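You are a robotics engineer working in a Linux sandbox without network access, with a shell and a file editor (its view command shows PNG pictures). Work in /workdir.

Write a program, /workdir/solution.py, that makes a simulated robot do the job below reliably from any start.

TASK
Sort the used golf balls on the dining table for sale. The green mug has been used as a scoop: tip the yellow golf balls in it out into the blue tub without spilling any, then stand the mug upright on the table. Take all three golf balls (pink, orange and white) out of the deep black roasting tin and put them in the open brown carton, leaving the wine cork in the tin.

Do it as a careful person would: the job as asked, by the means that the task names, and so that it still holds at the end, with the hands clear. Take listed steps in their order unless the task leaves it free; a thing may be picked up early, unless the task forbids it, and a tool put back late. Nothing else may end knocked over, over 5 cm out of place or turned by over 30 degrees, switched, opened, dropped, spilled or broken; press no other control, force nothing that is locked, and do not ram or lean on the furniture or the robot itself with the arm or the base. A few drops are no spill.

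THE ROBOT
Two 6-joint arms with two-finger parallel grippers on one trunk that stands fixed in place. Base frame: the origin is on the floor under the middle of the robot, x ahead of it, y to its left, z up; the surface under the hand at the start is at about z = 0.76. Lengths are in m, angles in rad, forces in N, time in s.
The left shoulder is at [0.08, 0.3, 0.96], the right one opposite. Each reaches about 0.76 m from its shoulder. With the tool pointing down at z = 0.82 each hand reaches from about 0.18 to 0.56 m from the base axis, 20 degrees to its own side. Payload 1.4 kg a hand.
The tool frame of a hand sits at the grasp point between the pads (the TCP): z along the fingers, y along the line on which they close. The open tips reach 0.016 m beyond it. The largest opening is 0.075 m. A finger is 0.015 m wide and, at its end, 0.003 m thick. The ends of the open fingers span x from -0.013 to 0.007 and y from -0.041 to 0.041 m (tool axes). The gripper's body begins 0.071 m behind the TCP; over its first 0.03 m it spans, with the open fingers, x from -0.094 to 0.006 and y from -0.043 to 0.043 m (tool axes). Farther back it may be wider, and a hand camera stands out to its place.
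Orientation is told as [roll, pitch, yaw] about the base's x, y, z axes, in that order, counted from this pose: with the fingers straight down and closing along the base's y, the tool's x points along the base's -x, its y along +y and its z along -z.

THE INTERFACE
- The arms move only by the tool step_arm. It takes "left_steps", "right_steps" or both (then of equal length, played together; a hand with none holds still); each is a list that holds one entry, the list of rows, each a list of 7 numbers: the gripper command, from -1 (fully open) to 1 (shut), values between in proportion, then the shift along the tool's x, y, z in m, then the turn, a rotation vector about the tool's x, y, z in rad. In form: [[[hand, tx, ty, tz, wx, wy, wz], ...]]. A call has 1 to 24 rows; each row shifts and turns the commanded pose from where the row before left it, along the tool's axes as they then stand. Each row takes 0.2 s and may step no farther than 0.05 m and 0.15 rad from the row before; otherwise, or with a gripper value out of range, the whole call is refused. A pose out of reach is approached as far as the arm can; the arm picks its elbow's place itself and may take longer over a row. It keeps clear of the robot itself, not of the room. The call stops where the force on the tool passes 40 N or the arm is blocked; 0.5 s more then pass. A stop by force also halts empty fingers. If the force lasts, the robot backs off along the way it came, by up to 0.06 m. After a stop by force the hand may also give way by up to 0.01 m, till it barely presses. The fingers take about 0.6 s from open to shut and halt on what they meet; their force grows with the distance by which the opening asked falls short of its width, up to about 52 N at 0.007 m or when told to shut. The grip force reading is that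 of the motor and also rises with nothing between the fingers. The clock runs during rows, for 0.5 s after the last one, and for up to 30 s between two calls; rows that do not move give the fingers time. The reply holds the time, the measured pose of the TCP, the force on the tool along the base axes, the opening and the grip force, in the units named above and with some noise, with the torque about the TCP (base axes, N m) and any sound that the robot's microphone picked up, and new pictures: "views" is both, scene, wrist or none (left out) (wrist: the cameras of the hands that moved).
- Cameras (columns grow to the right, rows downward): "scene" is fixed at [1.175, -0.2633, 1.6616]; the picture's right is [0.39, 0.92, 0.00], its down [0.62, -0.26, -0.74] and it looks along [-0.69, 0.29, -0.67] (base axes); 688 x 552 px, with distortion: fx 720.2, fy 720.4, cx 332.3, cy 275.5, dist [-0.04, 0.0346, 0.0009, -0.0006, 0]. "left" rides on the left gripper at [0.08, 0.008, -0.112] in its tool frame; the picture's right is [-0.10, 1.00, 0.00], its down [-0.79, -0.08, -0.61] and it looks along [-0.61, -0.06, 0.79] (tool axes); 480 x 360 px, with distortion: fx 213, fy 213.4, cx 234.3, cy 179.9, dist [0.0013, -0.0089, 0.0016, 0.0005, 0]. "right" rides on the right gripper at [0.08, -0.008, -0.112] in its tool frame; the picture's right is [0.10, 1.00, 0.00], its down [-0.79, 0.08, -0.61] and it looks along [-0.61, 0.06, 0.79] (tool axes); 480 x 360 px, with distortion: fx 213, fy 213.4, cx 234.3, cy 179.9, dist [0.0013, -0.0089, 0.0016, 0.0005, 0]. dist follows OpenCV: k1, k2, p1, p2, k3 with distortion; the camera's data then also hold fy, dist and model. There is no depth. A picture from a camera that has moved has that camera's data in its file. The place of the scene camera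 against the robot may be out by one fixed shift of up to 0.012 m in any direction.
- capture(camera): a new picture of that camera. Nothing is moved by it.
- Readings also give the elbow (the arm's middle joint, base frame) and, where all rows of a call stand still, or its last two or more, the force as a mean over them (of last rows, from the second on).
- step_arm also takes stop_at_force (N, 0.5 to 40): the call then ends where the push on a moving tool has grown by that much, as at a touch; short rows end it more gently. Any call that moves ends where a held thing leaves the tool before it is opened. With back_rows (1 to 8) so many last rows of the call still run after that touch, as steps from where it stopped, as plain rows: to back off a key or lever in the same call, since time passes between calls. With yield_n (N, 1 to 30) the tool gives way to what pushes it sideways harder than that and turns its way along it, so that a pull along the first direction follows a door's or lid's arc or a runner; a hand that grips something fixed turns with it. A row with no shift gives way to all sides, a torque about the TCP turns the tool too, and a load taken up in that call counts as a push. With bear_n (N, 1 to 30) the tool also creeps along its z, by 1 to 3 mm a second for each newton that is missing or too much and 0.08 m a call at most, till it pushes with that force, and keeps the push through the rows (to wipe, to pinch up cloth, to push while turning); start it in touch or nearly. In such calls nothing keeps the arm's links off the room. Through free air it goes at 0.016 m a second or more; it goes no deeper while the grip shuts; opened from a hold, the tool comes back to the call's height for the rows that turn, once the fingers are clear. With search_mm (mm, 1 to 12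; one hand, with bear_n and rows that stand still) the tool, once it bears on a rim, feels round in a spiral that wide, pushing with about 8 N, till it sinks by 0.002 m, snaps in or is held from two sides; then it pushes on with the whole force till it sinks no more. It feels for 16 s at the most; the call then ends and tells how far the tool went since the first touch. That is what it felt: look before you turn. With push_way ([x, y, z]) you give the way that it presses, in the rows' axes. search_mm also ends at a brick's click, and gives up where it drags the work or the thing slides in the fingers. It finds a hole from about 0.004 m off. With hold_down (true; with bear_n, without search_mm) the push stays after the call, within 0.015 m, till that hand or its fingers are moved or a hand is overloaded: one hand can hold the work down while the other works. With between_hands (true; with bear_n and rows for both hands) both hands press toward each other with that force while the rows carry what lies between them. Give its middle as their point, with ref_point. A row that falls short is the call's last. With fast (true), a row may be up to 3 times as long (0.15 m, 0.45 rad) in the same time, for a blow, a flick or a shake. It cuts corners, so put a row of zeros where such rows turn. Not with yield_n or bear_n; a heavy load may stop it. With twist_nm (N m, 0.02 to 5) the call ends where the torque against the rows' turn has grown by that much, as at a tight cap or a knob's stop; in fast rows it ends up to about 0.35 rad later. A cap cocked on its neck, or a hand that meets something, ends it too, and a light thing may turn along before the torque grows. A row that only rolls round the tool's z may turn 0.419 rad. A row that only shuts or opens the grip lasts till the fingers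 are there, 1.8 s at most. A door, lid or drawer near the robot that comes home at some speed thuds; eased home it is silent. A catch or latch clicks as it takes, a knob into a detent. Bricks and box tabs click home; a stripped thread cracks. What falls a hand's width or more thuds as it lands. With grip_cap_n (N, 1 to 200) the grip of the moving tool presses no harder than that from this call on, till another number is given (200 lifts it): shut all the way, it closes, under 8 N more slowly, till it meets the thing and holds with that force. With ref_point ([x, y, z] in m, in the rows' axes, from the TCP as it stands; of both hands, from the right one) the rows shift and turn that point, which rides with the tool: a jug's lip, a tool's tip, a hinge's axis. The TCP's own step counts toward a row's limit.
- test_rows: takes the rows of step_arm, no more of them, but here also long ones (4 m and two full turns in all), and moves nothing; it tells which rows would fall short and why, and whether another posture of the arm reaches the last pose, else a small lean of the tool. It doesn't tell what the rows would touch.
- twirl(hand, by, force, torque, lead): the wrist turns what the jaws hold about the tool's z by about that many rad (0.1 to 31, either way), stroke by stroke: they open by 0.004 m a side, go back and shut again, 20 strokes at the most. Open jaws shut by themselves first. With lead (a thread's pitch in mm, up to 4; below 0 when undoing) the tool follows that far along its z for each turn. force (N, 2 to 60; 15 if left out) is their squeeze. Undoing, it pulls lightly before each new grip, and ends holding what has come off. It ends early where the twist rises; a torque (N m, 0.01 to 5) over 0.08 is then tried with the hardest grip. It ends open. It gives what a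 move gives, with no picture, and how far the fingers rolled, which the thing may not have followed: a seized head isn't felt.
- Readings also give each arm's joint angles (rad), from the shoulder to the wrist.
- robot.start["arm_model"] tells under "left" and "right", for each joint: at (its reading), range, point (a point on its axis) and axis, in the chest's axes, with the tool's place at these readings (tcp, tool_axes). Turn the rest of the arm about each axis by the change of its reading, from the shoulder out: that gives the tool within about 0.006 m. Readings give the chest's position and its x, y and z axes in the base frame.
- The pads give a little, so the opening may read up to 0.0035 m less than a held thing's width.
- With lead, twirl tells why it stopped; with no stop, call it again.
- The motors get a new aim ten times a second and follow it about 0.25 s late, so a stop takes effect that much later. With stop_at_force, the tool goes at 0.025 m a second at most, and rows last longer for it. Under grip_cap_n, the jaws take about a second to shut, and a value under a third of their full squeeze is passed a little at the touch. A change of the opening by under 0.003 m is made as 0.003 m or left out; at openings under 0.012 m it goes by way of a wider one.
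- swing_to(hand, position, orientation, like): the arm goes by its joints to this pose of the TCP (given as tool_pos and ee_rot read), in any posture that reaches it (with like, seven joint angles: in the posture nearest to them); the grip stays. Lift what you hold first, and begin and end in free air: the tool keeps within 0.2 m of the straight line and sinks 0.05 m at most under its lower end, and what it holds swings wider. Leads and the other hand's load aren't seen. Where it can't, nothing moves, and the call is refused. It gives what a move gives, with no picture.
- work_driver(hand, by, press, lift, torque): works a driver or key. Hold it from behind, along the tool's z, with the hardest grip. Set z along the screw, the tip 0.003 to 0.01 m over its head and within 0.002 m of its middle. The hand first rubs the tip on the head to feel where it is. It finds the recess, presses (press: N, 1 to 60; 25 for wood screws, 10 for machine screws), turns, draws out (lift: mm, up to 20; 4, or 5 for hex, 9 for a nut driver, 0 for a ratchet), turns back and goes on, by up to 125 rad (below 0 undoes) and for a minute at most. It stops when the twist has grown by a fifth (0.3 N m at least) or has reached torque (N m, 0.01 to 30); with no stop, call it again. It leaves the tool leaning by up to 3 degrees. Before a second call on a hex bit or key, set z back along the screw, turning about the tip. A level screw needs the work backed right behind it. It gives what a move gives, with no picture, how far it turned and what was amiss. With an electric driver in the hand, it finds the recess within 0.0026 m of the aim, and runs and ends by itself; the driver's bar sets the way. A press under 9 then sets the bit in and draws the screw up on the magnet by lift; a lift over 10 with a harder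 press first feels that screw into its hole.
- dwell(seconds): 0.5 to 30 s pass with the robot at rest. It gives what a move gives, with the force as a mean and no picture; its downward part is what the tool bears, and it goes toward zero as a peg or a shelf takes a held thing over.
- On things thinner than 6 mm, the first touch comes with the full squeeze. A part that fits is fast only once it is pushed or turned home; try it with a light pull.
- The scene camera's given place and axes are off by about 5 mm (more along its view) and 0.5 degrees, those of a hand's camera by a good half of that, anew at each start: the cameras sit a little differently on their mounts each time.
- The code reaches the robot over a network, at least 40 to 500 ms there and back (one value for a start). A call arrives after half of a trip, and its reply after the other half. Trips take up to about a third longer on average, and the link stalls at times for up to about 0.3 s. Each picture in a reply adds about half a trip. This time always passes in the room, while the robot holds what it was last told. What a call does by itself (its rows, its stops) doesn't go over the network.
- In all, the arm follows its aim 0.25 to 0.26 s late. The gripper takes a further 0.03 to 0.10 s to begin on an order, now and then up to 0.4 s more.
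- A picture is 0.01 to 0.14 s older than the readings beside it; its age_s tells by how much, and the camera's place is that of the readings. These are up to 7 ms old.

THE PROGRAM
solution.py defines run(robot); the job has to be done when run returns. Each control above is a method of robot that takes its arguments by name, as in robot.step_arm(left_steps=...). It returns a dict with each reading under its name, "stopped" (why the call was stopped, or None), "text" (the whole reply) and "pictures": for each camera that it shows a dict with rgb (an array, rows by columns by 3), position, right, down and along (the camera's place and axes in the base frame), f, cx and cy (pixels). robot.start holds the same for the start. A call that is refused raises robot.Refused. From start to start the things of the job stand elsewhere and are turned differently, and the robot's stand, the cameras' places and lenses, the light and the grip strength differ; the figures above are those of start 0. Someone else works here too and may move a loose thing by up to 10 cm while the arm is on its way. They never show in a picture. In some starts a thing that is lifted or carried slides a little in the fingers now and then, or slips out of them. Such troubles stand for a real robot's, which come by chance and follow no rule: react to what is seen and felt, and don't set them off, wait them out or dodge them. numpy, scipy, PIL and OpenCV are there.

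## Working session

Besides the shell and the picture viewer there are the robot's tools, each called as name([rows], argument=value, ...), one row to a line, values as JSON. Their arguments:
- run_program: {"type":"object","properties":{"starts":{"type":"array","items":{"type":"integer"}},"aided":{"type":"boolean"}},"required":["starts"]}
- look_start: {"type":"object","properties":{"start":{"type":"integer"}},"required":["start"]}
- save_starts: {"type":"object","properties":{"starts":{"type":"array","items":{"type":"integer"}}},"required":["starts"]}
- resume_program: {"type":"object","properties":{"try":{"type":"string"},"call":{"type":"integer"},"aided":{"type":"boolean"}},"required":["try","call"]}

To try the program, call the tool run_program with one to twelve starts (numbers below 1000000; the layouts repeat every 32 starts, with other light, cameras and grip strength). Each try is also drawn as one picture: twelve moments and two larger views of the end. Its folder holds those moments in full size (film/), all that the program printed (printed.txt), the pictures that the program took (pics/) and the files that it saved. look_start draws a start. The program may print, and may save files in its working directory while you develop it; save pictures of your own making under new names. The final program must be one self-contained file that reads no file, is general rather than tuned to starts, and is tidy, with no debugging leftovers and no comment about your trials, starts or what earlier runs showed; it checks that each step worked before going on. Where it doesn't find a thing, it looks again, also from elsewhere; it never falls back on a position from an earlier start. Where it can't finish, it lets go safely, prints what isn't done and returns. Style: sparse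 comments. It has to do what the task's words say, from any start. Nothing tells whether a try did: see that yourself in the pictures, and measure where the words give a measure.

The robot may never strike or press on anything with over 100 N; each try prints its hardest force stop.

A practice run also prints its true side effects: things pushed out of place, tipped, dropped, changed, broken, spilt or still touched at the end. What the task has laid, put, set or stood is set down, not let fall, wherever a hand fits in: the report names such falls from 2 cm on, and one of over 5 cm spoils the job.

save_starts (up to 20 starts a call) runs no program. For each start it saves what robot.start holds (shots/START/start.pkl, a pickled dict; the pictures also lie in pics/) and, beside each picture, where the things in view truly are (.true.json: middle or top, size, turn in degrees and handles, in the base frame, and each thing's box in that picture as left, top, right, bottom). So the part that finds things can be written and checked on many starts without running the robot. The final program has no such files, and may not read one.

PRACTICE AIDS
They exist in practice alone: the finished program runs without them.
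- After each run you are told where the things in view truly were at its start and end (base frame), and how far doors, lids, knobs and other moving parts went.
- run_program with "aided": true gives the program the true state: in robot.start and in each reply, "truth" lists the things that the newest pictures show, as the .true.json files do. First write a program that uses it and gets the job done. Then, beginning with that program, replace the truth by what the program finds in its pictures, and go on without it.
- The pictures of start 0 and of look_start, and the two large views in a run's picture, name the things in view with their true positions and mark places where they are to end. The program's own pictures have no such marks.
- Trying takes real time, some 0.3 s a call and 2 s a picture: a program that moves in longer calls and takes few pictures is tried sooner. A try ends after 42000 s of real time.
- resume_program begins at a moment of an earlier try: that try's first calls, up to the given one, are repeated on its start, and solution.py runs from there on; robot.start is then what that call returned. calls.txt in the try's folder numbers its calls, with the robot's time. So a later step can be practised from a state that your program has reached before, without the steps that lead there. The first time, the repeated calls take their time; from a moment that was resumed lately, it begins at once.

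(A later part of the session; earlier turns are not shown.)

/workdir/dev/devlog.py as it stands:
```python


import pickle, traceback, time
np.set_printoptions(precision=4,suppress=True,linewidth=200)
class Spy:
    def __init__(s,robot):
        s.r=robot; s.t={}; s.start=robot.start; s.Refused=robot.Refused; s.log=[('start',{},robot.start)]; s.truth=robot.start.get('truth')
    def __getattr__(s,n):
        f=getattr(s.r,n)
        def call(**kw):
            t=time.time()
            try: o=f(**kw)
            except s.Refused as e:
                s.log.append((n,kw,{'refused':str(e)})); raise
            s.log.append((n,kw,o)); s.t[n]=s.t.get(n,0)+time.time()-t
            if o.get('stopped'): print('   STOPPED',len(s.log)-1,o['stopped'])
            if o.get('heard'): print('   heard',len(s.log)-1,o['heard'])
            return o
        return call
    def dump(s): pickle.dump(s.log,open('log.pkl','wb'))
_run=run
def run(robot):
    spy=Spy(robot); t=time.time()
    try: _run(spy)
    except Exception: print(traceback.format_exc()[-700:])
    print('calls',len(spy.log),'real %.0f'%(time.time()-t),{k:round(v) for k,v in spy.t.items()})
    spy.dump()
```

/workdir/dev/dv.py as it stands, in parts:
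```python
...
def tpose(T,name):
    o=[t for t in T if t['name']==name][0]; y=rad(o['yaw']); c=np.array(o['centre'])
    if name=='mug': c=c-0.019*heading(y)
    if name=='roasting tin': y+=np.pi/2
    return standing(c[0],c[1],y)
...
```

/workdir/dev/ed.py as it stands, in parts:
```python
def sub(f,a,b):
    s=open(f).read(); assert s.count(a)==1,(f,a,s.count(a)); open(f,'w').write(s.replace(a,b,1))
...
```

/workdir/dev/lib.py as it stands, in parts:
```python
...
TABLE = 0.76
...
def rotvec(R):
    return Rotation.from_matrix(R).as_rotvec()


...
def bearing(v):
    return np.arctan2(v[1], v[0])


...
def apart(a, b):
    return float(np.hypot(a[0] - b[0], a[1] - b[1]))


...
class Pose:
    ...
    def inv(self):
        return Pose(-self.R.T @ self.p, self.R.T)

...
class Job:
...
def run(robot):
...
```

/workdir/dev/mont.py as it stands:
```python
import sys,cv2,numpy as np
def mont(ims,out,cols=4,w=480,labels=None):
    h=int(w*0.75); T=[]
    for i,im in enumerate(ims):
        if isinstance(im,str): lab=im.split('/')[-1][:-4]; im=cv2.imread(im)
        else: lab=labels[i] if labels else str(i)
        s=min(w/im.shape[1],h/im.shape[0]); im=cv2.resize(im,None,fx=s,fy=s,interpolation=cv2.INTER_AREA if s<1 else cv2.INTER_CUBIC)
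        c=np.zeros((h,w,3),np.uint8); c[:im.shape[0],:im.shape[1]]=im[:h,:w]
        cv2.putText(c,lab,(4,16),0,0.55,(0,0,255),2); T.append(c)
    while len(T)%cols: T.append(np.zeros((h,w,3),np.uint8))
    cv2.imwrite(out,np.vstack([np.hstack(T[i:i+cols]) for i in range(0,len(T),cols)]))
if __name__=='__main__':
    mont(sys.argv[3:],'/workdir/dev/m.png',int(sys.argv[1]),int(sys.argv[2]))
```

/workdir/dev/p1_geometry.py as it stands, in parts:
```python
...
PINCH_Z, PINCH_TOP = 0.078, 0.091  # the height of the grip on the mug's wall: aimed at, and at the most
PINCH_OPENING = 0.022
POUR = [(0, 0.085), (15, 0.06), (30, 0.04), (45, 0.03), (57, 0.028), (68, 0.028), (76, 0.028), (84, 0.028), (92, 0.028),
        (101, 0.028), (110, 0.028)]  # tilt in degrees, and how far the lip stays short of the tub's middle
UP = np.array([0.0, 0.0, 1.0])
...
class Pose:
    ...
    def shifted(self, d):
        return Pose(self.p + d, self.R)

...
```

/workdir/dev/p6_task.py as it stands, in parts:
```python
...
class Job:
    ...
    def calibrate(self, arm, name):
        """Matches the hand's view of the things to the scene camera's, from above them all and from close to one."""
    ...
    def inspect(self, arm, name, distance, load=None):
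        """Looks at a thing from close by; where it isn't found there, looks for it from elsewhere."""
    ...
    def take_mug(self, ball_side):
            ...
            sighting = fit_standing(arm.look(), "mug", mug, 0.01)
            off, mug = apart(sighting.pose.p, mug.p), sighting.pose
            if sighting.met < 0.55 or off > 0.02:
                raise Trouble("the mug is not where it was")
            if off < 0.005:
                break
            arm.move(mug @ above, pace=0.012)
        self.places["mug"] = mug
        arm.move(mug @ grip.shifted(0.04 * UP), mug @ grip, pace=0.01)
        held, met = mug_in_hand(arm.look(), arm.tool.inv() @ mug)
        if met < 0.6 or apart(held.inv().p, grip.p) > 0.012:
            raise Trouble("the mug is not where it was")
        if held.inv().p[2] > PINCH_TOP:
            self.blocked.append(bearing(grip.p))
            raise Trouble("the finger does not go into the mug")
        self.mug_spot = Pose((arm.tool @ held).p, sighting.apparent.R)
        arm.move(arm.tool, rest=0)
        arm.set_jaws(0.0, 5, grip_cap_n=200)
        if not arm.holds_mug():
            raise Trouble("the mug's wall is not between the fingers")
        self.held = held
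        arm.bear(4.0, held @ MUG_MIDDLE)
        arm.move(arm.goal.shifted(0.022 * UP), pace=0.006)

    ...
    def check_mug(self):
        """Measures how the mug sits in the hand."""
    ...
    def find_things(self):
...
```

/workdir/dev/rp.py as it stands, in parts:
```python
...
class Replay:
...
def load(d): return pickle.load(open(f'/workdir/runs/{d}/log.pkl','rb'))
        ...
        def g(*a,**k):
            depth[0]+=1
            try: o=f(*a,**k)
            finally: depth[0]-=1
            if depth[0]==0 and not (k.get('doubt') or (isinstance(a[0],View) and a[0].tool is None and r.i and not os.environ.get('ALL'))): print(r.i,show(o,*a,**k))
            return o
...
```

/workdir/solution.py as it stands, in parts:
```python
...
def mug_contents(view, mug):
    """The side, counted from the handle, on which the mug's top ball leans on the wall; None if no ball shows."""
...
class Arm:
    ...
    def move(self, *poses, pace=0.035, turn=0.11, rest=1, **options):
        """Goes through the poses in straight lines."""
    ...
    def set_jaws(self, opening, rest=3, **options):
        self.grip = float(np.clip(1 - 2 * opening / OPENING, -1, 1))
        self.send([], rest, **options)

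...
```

```bash
cd /workdir/dev; cat dv.py | head -40; time python3 t38.py $(ls ../runs | grep ^021) 2>&1 | cut -c1-130
```

```text
import sys; sys.path.insert(0,'/workdir/dev')
import pickle, json
import lib
from lib import *
from mont import mont
np.set_printoptions(precision=4,suppress=True,linewidth=170)
def start(i): return pickle.load(open(f'/workdir/shots/{i}/start.pkl','rb'))
def true(i): return json.load(open(f'/workdir/shots/{i}/pics/000_scene.true.json'))['things']
def toolpose(o,k): return Pose(o[k+'_tool_pos'],Rotation.from_euler('xyz',o[k+'_ee_rot']).as_matrix()@FINGERS_DOWN)
def mkview(o,k): return View(o['pictures'][k]) if k=='scene' else View(o['pictures'][k],toolpose(o,k),o[k+'_grip_width'])
def tpose(T,name):
    o=[t for t in T if t['name']==name][0]; y=rad(o['yaw']); c=np.array(o['centre'])
    if name=='mug': c=c-0.019*heading(y)
    if name=='roasting tin': y+=np.pi/2
    return standing(c[0],c[1],y)
def show(v,pts,s=3,pad=25,crop=True,hid=True):
    im=v.rgb[:,:,::-1].astype('uint8').copy()
    if hid: im[(v.hidden>0)&(cv2.erode(v.hidden,np.ones((3,3)))==0)]=(0,255,255)
    uv=v.project(pts); im=cv2.resize(im,None,fx=s,fy=s,interpolation=cv2.INTER_CUBIC)
    for u in np.clip(uv,-999,9999): cv2.circle(im,(int(round((u[0]+.5)*s-.5)),int(round((u[1]+.5)*s-.5))),1,(255,0,255),-1)
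    if crop:
        a=(np.clip(uv.min(0)-pad,0,[v.w-30,v.h-30])*s).astype(int); b=(np.clip(uv.max(0)+pad,30,[v.w,v.h])*s).astype(int); im=im[a[1]:b[1],a[0]:b[0]]
    return im
class Fake:
    def __init__(s,st): s.start=st
def aims(log,side):
    A=Arm(Fake(log[0][2]),side); aim=A.aim; out=[]
    for i,(n,kw,o) in enumerate(log):
        if n=='step_arm' and side+'_steps' in kw:
            for r in kw[side+'_steps'][0]: aim=aim@Pose(r[1:4],rot(r[4:7]))
            A.read(o)
            if o['stopped']: aim=A.tool
            out.append((i,aim,A.tool,A.q.copy(),A.width,o))
    return A,out
102 13 w 21.9 side 149 z 79.7 lean 45 roll -0.8 ball -0.4 back -0.6 front 1.3  t 0.3 r 37.1
102 18 w 8.5 side 150 z 79.5 lean 44 roll 1.1 ball 3.3 back -3.2 front -4.3  t 2.5 r 35.2
102 21 w 8.3 side 150 z 80.0 lean 44 roll 1.0 ball 3.6 back -2.8 front -4.4  t 2.7 r 35.2
102 23 w 7.4 side 147 z 81.8 lean 38 roll 1.1 ball 5.3 back -2.4 front -5.0  t 0.5 r 35.9
102 25 w 7.4 side 148 z 81.9 lean 38 roll 1.2 ball 5.7 back -2.5 front -5.5  t 0.9 r 36.2
102 35 w 7.4 side 147 z 81.8 lean 38 roll 1.3 ball 5.3 back -2.7 front -5.2  t 0.4 r 36.1
102 37 w 7.4 side 148 z 81.5 lean 38 roll 1.3 ball 5.6 back -2.8 front -5.6  t 0.7 r 36.4
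109 13 w 22.4 side 151 z 81.7 lean 44 roll -0.7 ball 0.8 back 2.2 front 1.3  t 1.4 r 36.4
109 18 w 7.6 side 152 z 82.2 lean 44 roll 0.4 ball 2.8 back 1.8 front -1.7  t 3.1 r 31.2
109 21 w 7.6 side 150 z 82.6 lean 45 roll 0.3 ball 2.6 back 1.4 front -1.2  t 2.5 r 31.2
109 23 w 7.2 side 147 z 82.8 lean 42 roll 0.6 ball 2.9 back 0.7 front -1.3  t 0.9 r 32.0
109 33 w 7.2 side 148 z 83.2 lean 42 roll 0.7 ball 3.3 back 1.3 front -1.7  t 1.3 r 32.0
109 35 w 7.2 side 149 z 82.9 lean 41 roll 0.8 ball 3.3 back 1.6 front -1.9  t 2.0 r 31.7
112 17 w 22.1 side 152 z 83.7 lean 45 roll -0.3 ball 3.2 back 3.1 front -0.3  t 2.4 r 37.5
112 22 w 6.9 side 152 z 86.3 lean 44 roll -1.5 ball 9.0 back -0.0 front -6.6  t 5.0 r 36.1
112 25 w 6.9 side 149 z 86.8 lean 45 roll -1.7 ball 8.5 back -0.0 front -5.4  t 3.7 r 35.8
112 29 w 6.9 side 150 z 86.5 lean 45 roll -1.6 ball 8.2 back 0.0 front -5.2  t 3.7 r 35.5
112 39 w 6.9 side 149 z 86.9 lean 45 roll -1.8 ball 8.7 back -0.4 front -5.5  t 3.4 r 36.1
112 41 w 6.7 side 151 z 86.0 lean 44 roll -1.6 ball 8.4 back 0.2 front -6.0  t 4.5 r 35.6
113 17 w 21.7 side 154 z 84.2 lean 44 roll -0.9 ball 4.3 back 4.2 front -1.7  t 4.5 r 37.4
113 22 w 6.8 side 159 z 89.4 lean 45 roll 0.6 ball 12.3 back 1.8 front -6.8  t 6.1 r 35.4
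113 25 w 6.8 side 157 z 89.9 lean 43 roll 1.3 ball 12.6 back 1.0 front -6.5  t 4.7 r 36.0
113 28 w 6.8 side 157 z 90.9 lean 43 roll 0.9 ball 12.9 back 1.6 front -6.1  t 4.5 r 35.7
113 37 w 5.7 side 153 z 94.0 lean 32 roll 1.1 ball 14.0 back 0.3 front -5.7  t 1.2 r 36.7
113 39 w 5.7 side 153 z 94.0 lean 32 roll 1.2 ball 14.0 back 0.3 front -5.7  t 1.2 r 36.7
113 41 w 5.3 side 156 z 95.5 lean 30 roll 0.6 ball 15.6 back 1.0 front -6.4  t 3.1 r 36.4
14 13 w 21.9 side 151 z 82.4 lean 46 roll -1.2 ball 0.9 back 2.3 front 1.7  t 1.4 r 36.0
14 18 w 7.4 side 153 z 82.0 lean 45 roll -1.7 ball 4.9 back 0.2 front -5.1  t 5.4 r 34.3
14 21 w 7.4 side 151 z 82.8 lean 45 roll -1.5 ball 5.0 back -0.2 front -4.5  t 4.3 r 34.4
14 23 w 7.4 side 151 z 82.8 lean 46 roll -1.8 ball 5.1 back 0.2 front -4.7  t 4.8 r 34.3
14 33 w 7.4 side 151 z 82.7 lean 45 roll -1.6 ball 5.1 back -0.2 front -4.7  t 4.4 r 34.6
14 35 w 7.4 side 153 z 82.6 lean 45 roll -1.6 ball 5.6 back 0.1 front -5.3  t 5.2 r 34.7
15 16 w 21.6 side 152 z 84.4 lean 45 roll -0.5 ball 2.9 back 3.6 front 1.0  t 1.8 r 36.2
15 21 w 7.2 side 152 z 84.3 lean 45 roll -0.5 ball 5.0 back 1.8 front -2.8  t 3.7 r 32.3
15 24 w 7.2 side 150 z 85.1 lean 45 roll -0.3 ball 5.2 back 1.9 front -2.2  t 3.1 r 32.2
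15 27 w 6.8 side 150 z 85.6 lean 42 roll 0.8 ball 6.2 back 1.7 front -3.3  t 2.5 r 33.1
15 37 w 6.8 side 148 z 86.1 lean 42 roll 0.7 ball 6.1 back 1.6 front -2.7  t 1.9 r 33.0
15 39 w 6.8 side 150 z 86.4 lean 41 roll 0.3 ball 6.8 back 2.3 front -3.4  t 2.9 r 33.1
194816 17 w 22.0 side 151 z 80.2 lean 44 roll -1.6 ball 0.1 back 0.7 front 0.4  t 1.8 r 37.1
194816 22 w 7.4 side 153 z 80.1 lean 44 roll 0.2 ball 2.4 back 0.5 front -3.2  t 4.3 r 32.1
194816 25 w 7.4 side 151 z 81.0 lean 44 roll 0.4 ball 2.5 back 0.5 front -2.6  t 3.5 r 32.0
194816 27 w 7.2 side 150 z 81.3 lean 43 roll 0.1 ball 2.5 back 0.7 front -2.5  t 2.9 r 31.9
194816 37 w 7.2 side 151 z 81.1 lean 43 roll 0.6 ball 3.1 back 0.1 front -3.3  t 3.0 r 32.7
194816 39 w 7.2 side 152 z 80.7 lean 42 roll 0.4 ball 2.9 back 1.0 front -3.5  t 3.7 r 32.2
231119 18 w 22.1 side 150 z 88.8 lean 46 roll -0.8 ball 5.6 back 5.3 front 1.5  t 1.0 r 36.6
231119 23 w 6.3 side 150 z 89.5 lean 46 roll -1.1 ball 11.3 back 1.4 front -8.1  t 7.4 r 35.9
231119 26 w 6.3 side 148 z 89.8 lean 46 roll -1.3 ball 10.7 back 1.7 front -7.3  t 6.7 r 35.5
231119 29 w 6.3 side 148 z 89.8 lean 46 roll -1.2 ball 10.6 back 2.1 front -7.1  t 6.8 r 35.1
231119 39 w 6.3 side 147 z 90.0 lean 46 roll -1.9 ball 10.5 back 2.0 front -6.8  t 6.3 r 35.1
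231119 41 w 6.3 side 150 z 89.2 lean 45 roll -1.4 ball 10.9 back 1.6 front -7.8  t 7.4 r 35.6
29 14 w 22.1 side 150 z 80.8 lean 45 roll -1.3 ball -0.3 back 1.2 front 1.7  t 1.0 r 36.2
29 19 w 7.9 side 151 z 83.2 lean 43 roll 0.6 ball 7.5 back -3.9 front -5.0  t 0.6 r 37.4
29 22 w 7.7 side 151 z 83.5 lean 44 roll 0.7 ball 7.9 back -3.9 front -5.2  t 0.8 r 37.4
29 24 w 7.7 side 150 z 84.0 lean 42 roll 0.9 ball 8.5 back -4.7 front -5.4  t -0.4 r 38.2
29 34 w 7.4 side 150 z 83.9 lean 42 roll 0.7 ball 8.4 back -4.6 front -5.3  t -0.4 r 37.9
29 36 w 7.4 side 151 z 83.7 lean 42 roll 0.8 ball 8.8 back -4.4 front -6.1  t 0.5 r 38.3
30006 16 w 21.7 side 152 z 87.1 lean 44 roll -1.0 ball 6.0 back 3.7 front -1.0  t 2.4 r 38.4
30006 21 w 6.5 side 153 z 91.6 lean 44 roll 1.1 ball 11.8 back 2.5 front -4.7  t 3.8 r 34.4
30006 24 w 6.5 side 152 z 92.2 lean 44 roll 1.2 ball 11.9 back 2.6 front -4.3  t 3.3 r 34.4
the mug has slid too far down
30006 26 w 6.5 side 152 z 92.2 lean 44 roll 1.3 ball 12.0 back 2.5 front -4.3  t 3.2 r 34.4
30006 28 w 6.5 side 153 z 91.8 lean 44 roll 1.3 ball 12.0 back 2.6 front -4.8  t 4.0 r 34.4
30006 49 w 22.3 side 152 z 85.9 lean 45 roll -0.7 ball 4.9 back 4.6 front -0.6  t 3.1 r 37.5
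30006 54 w 7.0 side 154 z 88.9 lean 45 roll 0.8 ball 10.0 back 2.5 front -4.9  t 4.8 r 34.1
30006 57 w 6.6 side 151 z 90.0 lean 43 roll 1.1 ball 10.5 back 2.1 front -4.8  t 3.7 r 34.5
30006 61 w 6.6 side 150 z 90.7 lean 43 roll 0.7 ball 10.3 back 2.7 front -3.9  t 3.1 r 33.9
the tub is not where it was
30006 64 w 5.8 side 149 z 91.9 lean 36 roll 1.2 ball 11.4 back 2.0 front -5.0  t 2.6 r 35.0
30006 66 w 5.8 side 149 z 91.9 lean 36 roll 1.2 ball 11.4 back 1.9 front -5.1  t 2.6 r 35.0
30006 68 w 5.8 side 150 z 91.4 lean 36 roll 1.0 ball 11.1 back 2.1 front -5.2  t 2.9 r 34.7
30006 87 w 22.5 side 149 z 88.1 lean 45 roll -1.4 ball 6.4 back 3.3 front -0.6  t 1.6 r 39.2
Traceback (most recent call last):
  File "/workdir/dev/t38.py", line 19, in <module>
    try: lib.run(r)
         ~~~~~~~^^^
  File "/workdir/dev/lib.py", line 1566, in run
    step()
    ~~~~^^
  File "/workdir/dev/lib.py", line 1390, in empty_mug
    self.pour()
    ~~~~~~~~~^^
  File "/workdir/dev/lib.py", line 1324, in pour
    self.check_mug()
    ~~~~~~~~~~~~~~^^
  File "/workdir/dev/lib.py", line 1297, in check_mug
    held, met = mug_in_hand(arm.look(), self.held)
                ~~~~~~~~~~~^^^^^^^^^^^^^^^^^^^^^^^
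  File "/workdir/dev/t38.py", line 14, in h
    print(d[9:],r.i,'w %.1f side %.0f z %.1f lean %.0f roll %.1f'%(w*1e3,np.degrees(bearing(g.p))%360,g.p[2]*1e3,np.degrees(np.arc
                                                                                                                                  
  File "/workdir/dev/t38.py", line 8, in clear
    return b*1e3,(.035-r[t<0].max())*1e3,(.035-r[t>0].max())*1e3,g.p@fw*1e3,-g.p@unit(g.R[:,1]*[1,1,0])*1e3
                       ~~~~~~~~~~^^
ValueError: zero-size array to reduction operation maximum which has no identity
real	1m20.484s
user	1m20.229s
sys	0m0.399s
```

```bash
cd /workdir/dev; cat > t48.py <<'E'
from rp import *
for d in sys.argv[1:]:
    log=load(d); r=Replay(log); f=lib.mug_in_hand; J={}
    init=lib.Job.__init__
    def ini(s,rb): init(s,rb); J['j']=s
    lib.Job.__init__=ini
    n=[0]
    def h(v,g0):
        o=f(v,g0); g=o[0].inv(); a=J['j'].right; m=J['j'].places['mug']
        T=[t for t in r.truth if t['name']=='mug'][0]; tm=tpose(r.truth,'mug')
        B=[tm.inv()@np.array(t['centre']) for t in r.truth if 'yellow' in t['name'] or ('golf' in t['name'] and apart(t['centre'],tm.p)<.04)]
        print(d[9:],r.i,'w %.1f fit z %.1f | mug z %.1f tool-goal %s ang %s | toolz %.1f F %s | true mug z %.1f tilt %.1f'%(a.width*1e3,g.p[2]*1e3,(m.p[2]-TABLE)*1e3,((a.tool.p-a.goal.p)*1e3).round(1),np.degrees(rotvec(a.goal.R.T@a.tool.R)).round(1),(a.tool.p[2]-TABLE)*1e3,a.reply['right_force'],(T['centre'][2]-TABLE)*1e3,T['tilt']),'balls',[(int(np.degrees(bearing(b))),round(np.hypot(*b[:2])*1e3),round(b[2]*1e3)) for b in B])
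        n[0]+=1
        if n[0]==2: raise Done
        return o
    lib.mug_in_hand=h
    try: lib.run(r)
    except Done: pass
    lib.mug_in_hand=f; lib.Job.__init__=init
E
time python3 t48.py $(ls ../runs | grep ^021) 2>&1 | cut -c1-220
```

```text
102 13 w 21.9 fit z 79.7 | mug z 0.4 tool-goal [ 0.1 -1.   1.9] ang [ 0.3  0.  -0.1] | toolz 80.4 F [0.2, 0.5, 2.4] | true mug z 47.0 tilt 0.0 balls [(75, 14, 62)]
102 18 w 8.5 fit z 79.5 | mug z 0.4 tool-goal [-0.6  1.  -2.4] ang [-0.7 -0.4  0.6] | toolz 99.9 F [0.6, 0.0, -4.9] | true mug z 65.0 tilt 1.0 balls [(72, 14, 80)]
109 13 w 22.4 fit z 81.7 | mug z 0.8 tool-goal [0.6 0.4 4.1] ang [ 0.  -0.4 -0.3] | toolz 82.9 F [-1.5, 0.8, 2.3] | true mug z 47.0 tilt 0.0 balls [(-99, 12, 28), (74, 14, 62)]
109 18 w 7.6 fit z 82.2 | mug z 0.8 tool-goal [-0.4  1.5 -2.8] ang [-0.5 -0.4  0.2] | toolz 102.1 F [-0.2, 1.3, -5.9] | true mug z 65.0 tilt 1.0 balls [(-97, 13, 47), (69, 13, 80)]
112 17 w 22.1 fit z 83.7 | mug z -2.5 tool-goal [1.  0.5 5.1] ang [-0.1 -0.4 -0.4] | toolz 80.5 F [-1.7, 0.3, 1.1] | true mug z 47.0 tilt 0.0 balls [(-101, 12, 28), (70, 13, 62)]
112 22 w 6.9 fit z 86.3 | mug z -2.5 tool-goal [ 2.2 -0.2  0.7] ang [ 0.1 -0.5 -0.6] | toolz 103.3 F [-0.1, 0.6, -6.4] | true mug z 66.0 tilt 2.0 balls [(-97, 14, 47), (70, 14, 80)]
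113 17 w 21.7 fit z 84.2 | mug z -2.8 tool-goal [2.2 1.7 3.6] ang [ 0.  -0.3 -0. ] | toolz 78.8 F [-0.9, -0.1, 1.9] | true mug z 47.0 tilt 0.0 balls [(-97, 12, 28), (69, 14, 62)]
113 22 w 6.8 fit z 89.4 | mug z -2.8 tool-goal [1.8 3.7 1.6] ang [-0.2 -0.5  0.5] | toolz 102.4 F [-3.3, 0.6, -6.9] | true mug z 61.0 tilt 1.0 balls [(-99, 12, 42), (72, 14, 75)]
14 13 w 21.9 fit z 82.4 | mug z -0.2 tool-goal [0.4 1.2 4.5] ang [-0.2 -0.5 -0.3] | toolz 82.3 F [-0.5, 0.4, 2.7] | true mug z 47.0 tilt 0.0 balls [(72, 14, 62)]
14 18 w 7.4 fit z 82.0 | mug z -0.2 tool-goal [ 1.1  1.1 -2.3] ang [-0.5 -0.3 -0.1] | toolz 102.0 F [0.1, -0.3, -5.5] | true mug z 67.0 tilt 2.0 balls [(71, 14, 81)]
15 16 w 21.6 fit z 84.4 | mug z -1.5 tool-goal [0.9 1.2 5.9] ang [-0.1 -0.5 -0.2] | toolz 82.4 F [1.4, -0.6, 3.4] | true mug z 47.0 tilt 0.0 balls [(-95, 12, 28), (72, 14, 62)]
15 21 w 7.2 fit z 84.3 | mug z -1.5 tool-goal [ 0.1  1.5 -6.2] ang [-0.6 -0.1  0.6] | toolz 98.2 F [0.5, 0.3, -5.5] | true mug z 62.0 tilt 2.0 balls [(-94, 13, 43), (68, 14, 76)]
194816 17 w 22.0 fit z 80.2 | mug z -1.0 tool-goal [0.6 0.5 1.9] ang [ 0.3 -0.1 -0.2] | toolz 79.0 F [0.0, -0.6, 2.1] | true mug z 47.0 tilt 0.0 balls [(-98, 13, 28), (72, 14, 62)]
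194816 22 w 7.4 fit z 80.1 | mug z -1.0 tool-goal [-0.6  2.  -4.5] ang [-0.4  0.   0.4] | toolz 96.4 F [0.2, -0.6, -5.6] | true mug z 61.0 tilt 1.0 balls [(-102, 12, 43), (69, 14, 76)]
231119 18 w 22.1 fit z 88.8 | mug z -4.7 tool-goal [0.9 0.  9.7] ang [ 0.3 -0.9 -0.4] | toolz 83.0 F [0.1, 0.5, 3.1] | true mug z 47.0 tilt 0.0 balls [(-95, 12, 28), (72, 14, 62)]
231119 23 w 6.3 fit z 89.5 | mug z -4.7 tool-goal [-1.2  1.3 -3.5] ang [-0.2 -0.4  0.3] | toolz 101.5 F [0.0, 0.0, -6.7] | true mug z 64.0 tilt 2.0 balls [(-48, 13, 45), (123, 13, 78)]
29 14 w 22.1 fit z 80.8 | mug z 0.8 tool-goal [0.1 0.7 2.7] ang [-0. -0.  0.] | toolz 81.5 F [-0.9, -0.4, 1.3] | true mug z 47.0 tilt 0.0 balls [(-101, 12, 28), (72, 14, 62)]
29 19 w 7.9 fit z 83.2 | mug z 0.8 tool-goal [1.6 1.1 0.3] ang [-0.1 -0.2  0.4] | toolz 103.8 F [4.6, 0.4, -5.7] | true mug z 65.0 tilt 1.0 balls [(-101, 13, 46), (74, 13, 80)]
30006 16 w 21.7 fit z 87.1 | mug z 1.0 tool-goal [ 1.9 -0.3  8.3] ang [ 0.3 -0.4 -0.4] | toolz 87.3 F [0.7, 0.3, 3.0] | true mug z 47.0 tilt 0.0 balls [(-95, 12, 28), (72, 14, 62)]
30006 21 w 6.5 fit z 91.6 | mug z 1.0 tool-goal [ 0.1  0.9 -0.7] ang [-0.3 -0.5  0.6] | toolz 108.6 F [-0.9, 0.9, -5.9] | true mug z 60.0 tilt 2.0 balls [(-100, 13, 42), (71, 13, 75)]
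400002 21 w 21.7 fit z 86.2 | mug z -0.6 tool-goal [ 1.1 -1.1  7. ] ang [ 0.5 -0.5 -0.6] | toolz 84.4 F [-0.7, -0.2, 1.8] | true mug z 47.0 tilt 0.0 balls [(72, 14, 62)]
400002 26 w 6.4 fit z 87.6 | mug z -0.6 tool-goal [ 1.1  0.5 -0.9] ang [-0.4 -0.7  0.1] | toolz 105.5 F [0.4, 0.7, -8.6] | true mug z 63.0 tilt 1.0 balls [(72, 14, 78)]
70001 18 w 22.3 fit z 85.3 | mug z -0.5 tool-goal [ 0.6 -1.8  5.2] ang [ 0.2 -0.   0.3] | toolz 82.8 F [-0.2, -0.5, 2.2] | true mug z 47.0 tilt 0.0 balls [(69, 14, 62)]
70001 23 w 6.9 fit z 86.7 | mug z -0.5 tool-goal [ 1.2 -1.8 -0.2] ang [ 0.1 -0.   0.4] | toolz 104.5 F [-0.1, 1.1, -6.2] | true mug z 65.0 tilt 2.0 balls [(70, 14, 79)]
real	1m10.700s
user	1m10.464s
sys	0m0.391s
```

```bash
cd /workdir/dev; cat build.sh ed.py; python3 - <<'E'
from ed import *
sub('p6_task.py','''        arm.move(mug @ grip.shifted(0.04 * UP), mug @ grip, pace=0.01)
''','''        arm.move(mug @ grip.shifted(0.04 * UP), mug @ grip.shifted(-PINCH_PUSH * UP), pace=0.01)
''')
sub('p6_task.py','''        arm.move(arm.tool, rest=0)
        arm.set_jaws(0.0, 5, grip_cap_n=200)
''','''        arm.set_jaws(0.0, 5, grip_cap_n=200)
        arm.move(arm.tool, rest=0)
''')
sub('p1_geometry.py','''PINCH_OPENING = 0.022
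''','''PINCH_OPENING, PINCH_PUSH = 0.022, 0.007  # the soft arm is aimed this much lower, to edge past a ball
''')
E
cat > exp1.py <<'E'

def _run(robot):
    job=Job(robot); job.find_things(); arm=job.right
    job.calibrate(arm,'tub')
    f=mug_in_hand
    def h(v,g0):
        o=f(v,g0); g=o[0].inv()
        print('w %.1f side %.0f z %.1f lean %.0f met %.2f F %s'%(arm.width*1e3,np.degrees(bearing(g.p))%360,g.p[2]*1e3,np.degrees(np.arccos(-g.R[2,2])),o[1],arm.reply['right_force']))
        return o
    globals()['mug_in_hand']=h
    side=mug_contents(job.inspect(arm,'mug',.26),job.places['mug'])
    job.take_mug(side or 0.); job.check_mug()
E
cat devlog.py exp1.py > x.py; ./build.sh x.py; tail -22 ../solution.py
```

```text
#!/bin/bash
cd /workdir/dev
cat p[0-9]_*.py > lib.py
cat lib.py ${1:-} > ../solution.py
def sub(f,a,b):
    s=open(f).read(); assert s.count(a)==1,(f,a,s.count(a)); open(f,'w').write(s.replace(a,b,1))
def between(f,a,b,new):
    s=open(f).read(); i=s.index(a); j=s.index(b,i) if b else len(s); open(f,'w').write(s[:i]+new+s[j:])
            return o
        return call
    def dump(s): pickle.dump(s.log,open('log.pkl','wb'))
_run=run
def run(robot):
    spy=Spy(robot); t=time.time()
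    try: _run(spy)
    except Exception: print(traceback.format_exc()[-700:])
    print('calls',len(spy.log),'real %.0f'%(time.time()-t),{k:round(v) for k,v in spy.t.items()})
    spy.dump()

def _run(robot):
    job=Job(robot); job.find_things(); arm=job.right
    job.calibrate(arm,'tub')
    f=mug_in_hand
    def h(v,g0):
        o=f(v,g0); g=o[0].inv()
        print('w %.1f side %.0f z %.1f lean %.0f met %.2f F %s'%(arm.width*1e3,np.degrees(bearing(g.p))%360,g.p[2]*1e3,np.degrees(np.arccos(-g.R[2,2])),o[1],arm.reply['right_force']))
        return o
    globals()['mug_in_hand']=h
    side=mug_contents(job.inspect(arm,'mug',.26),job.places['mug'])
    job.take_mug(side or 0.); job.check_mug()
```

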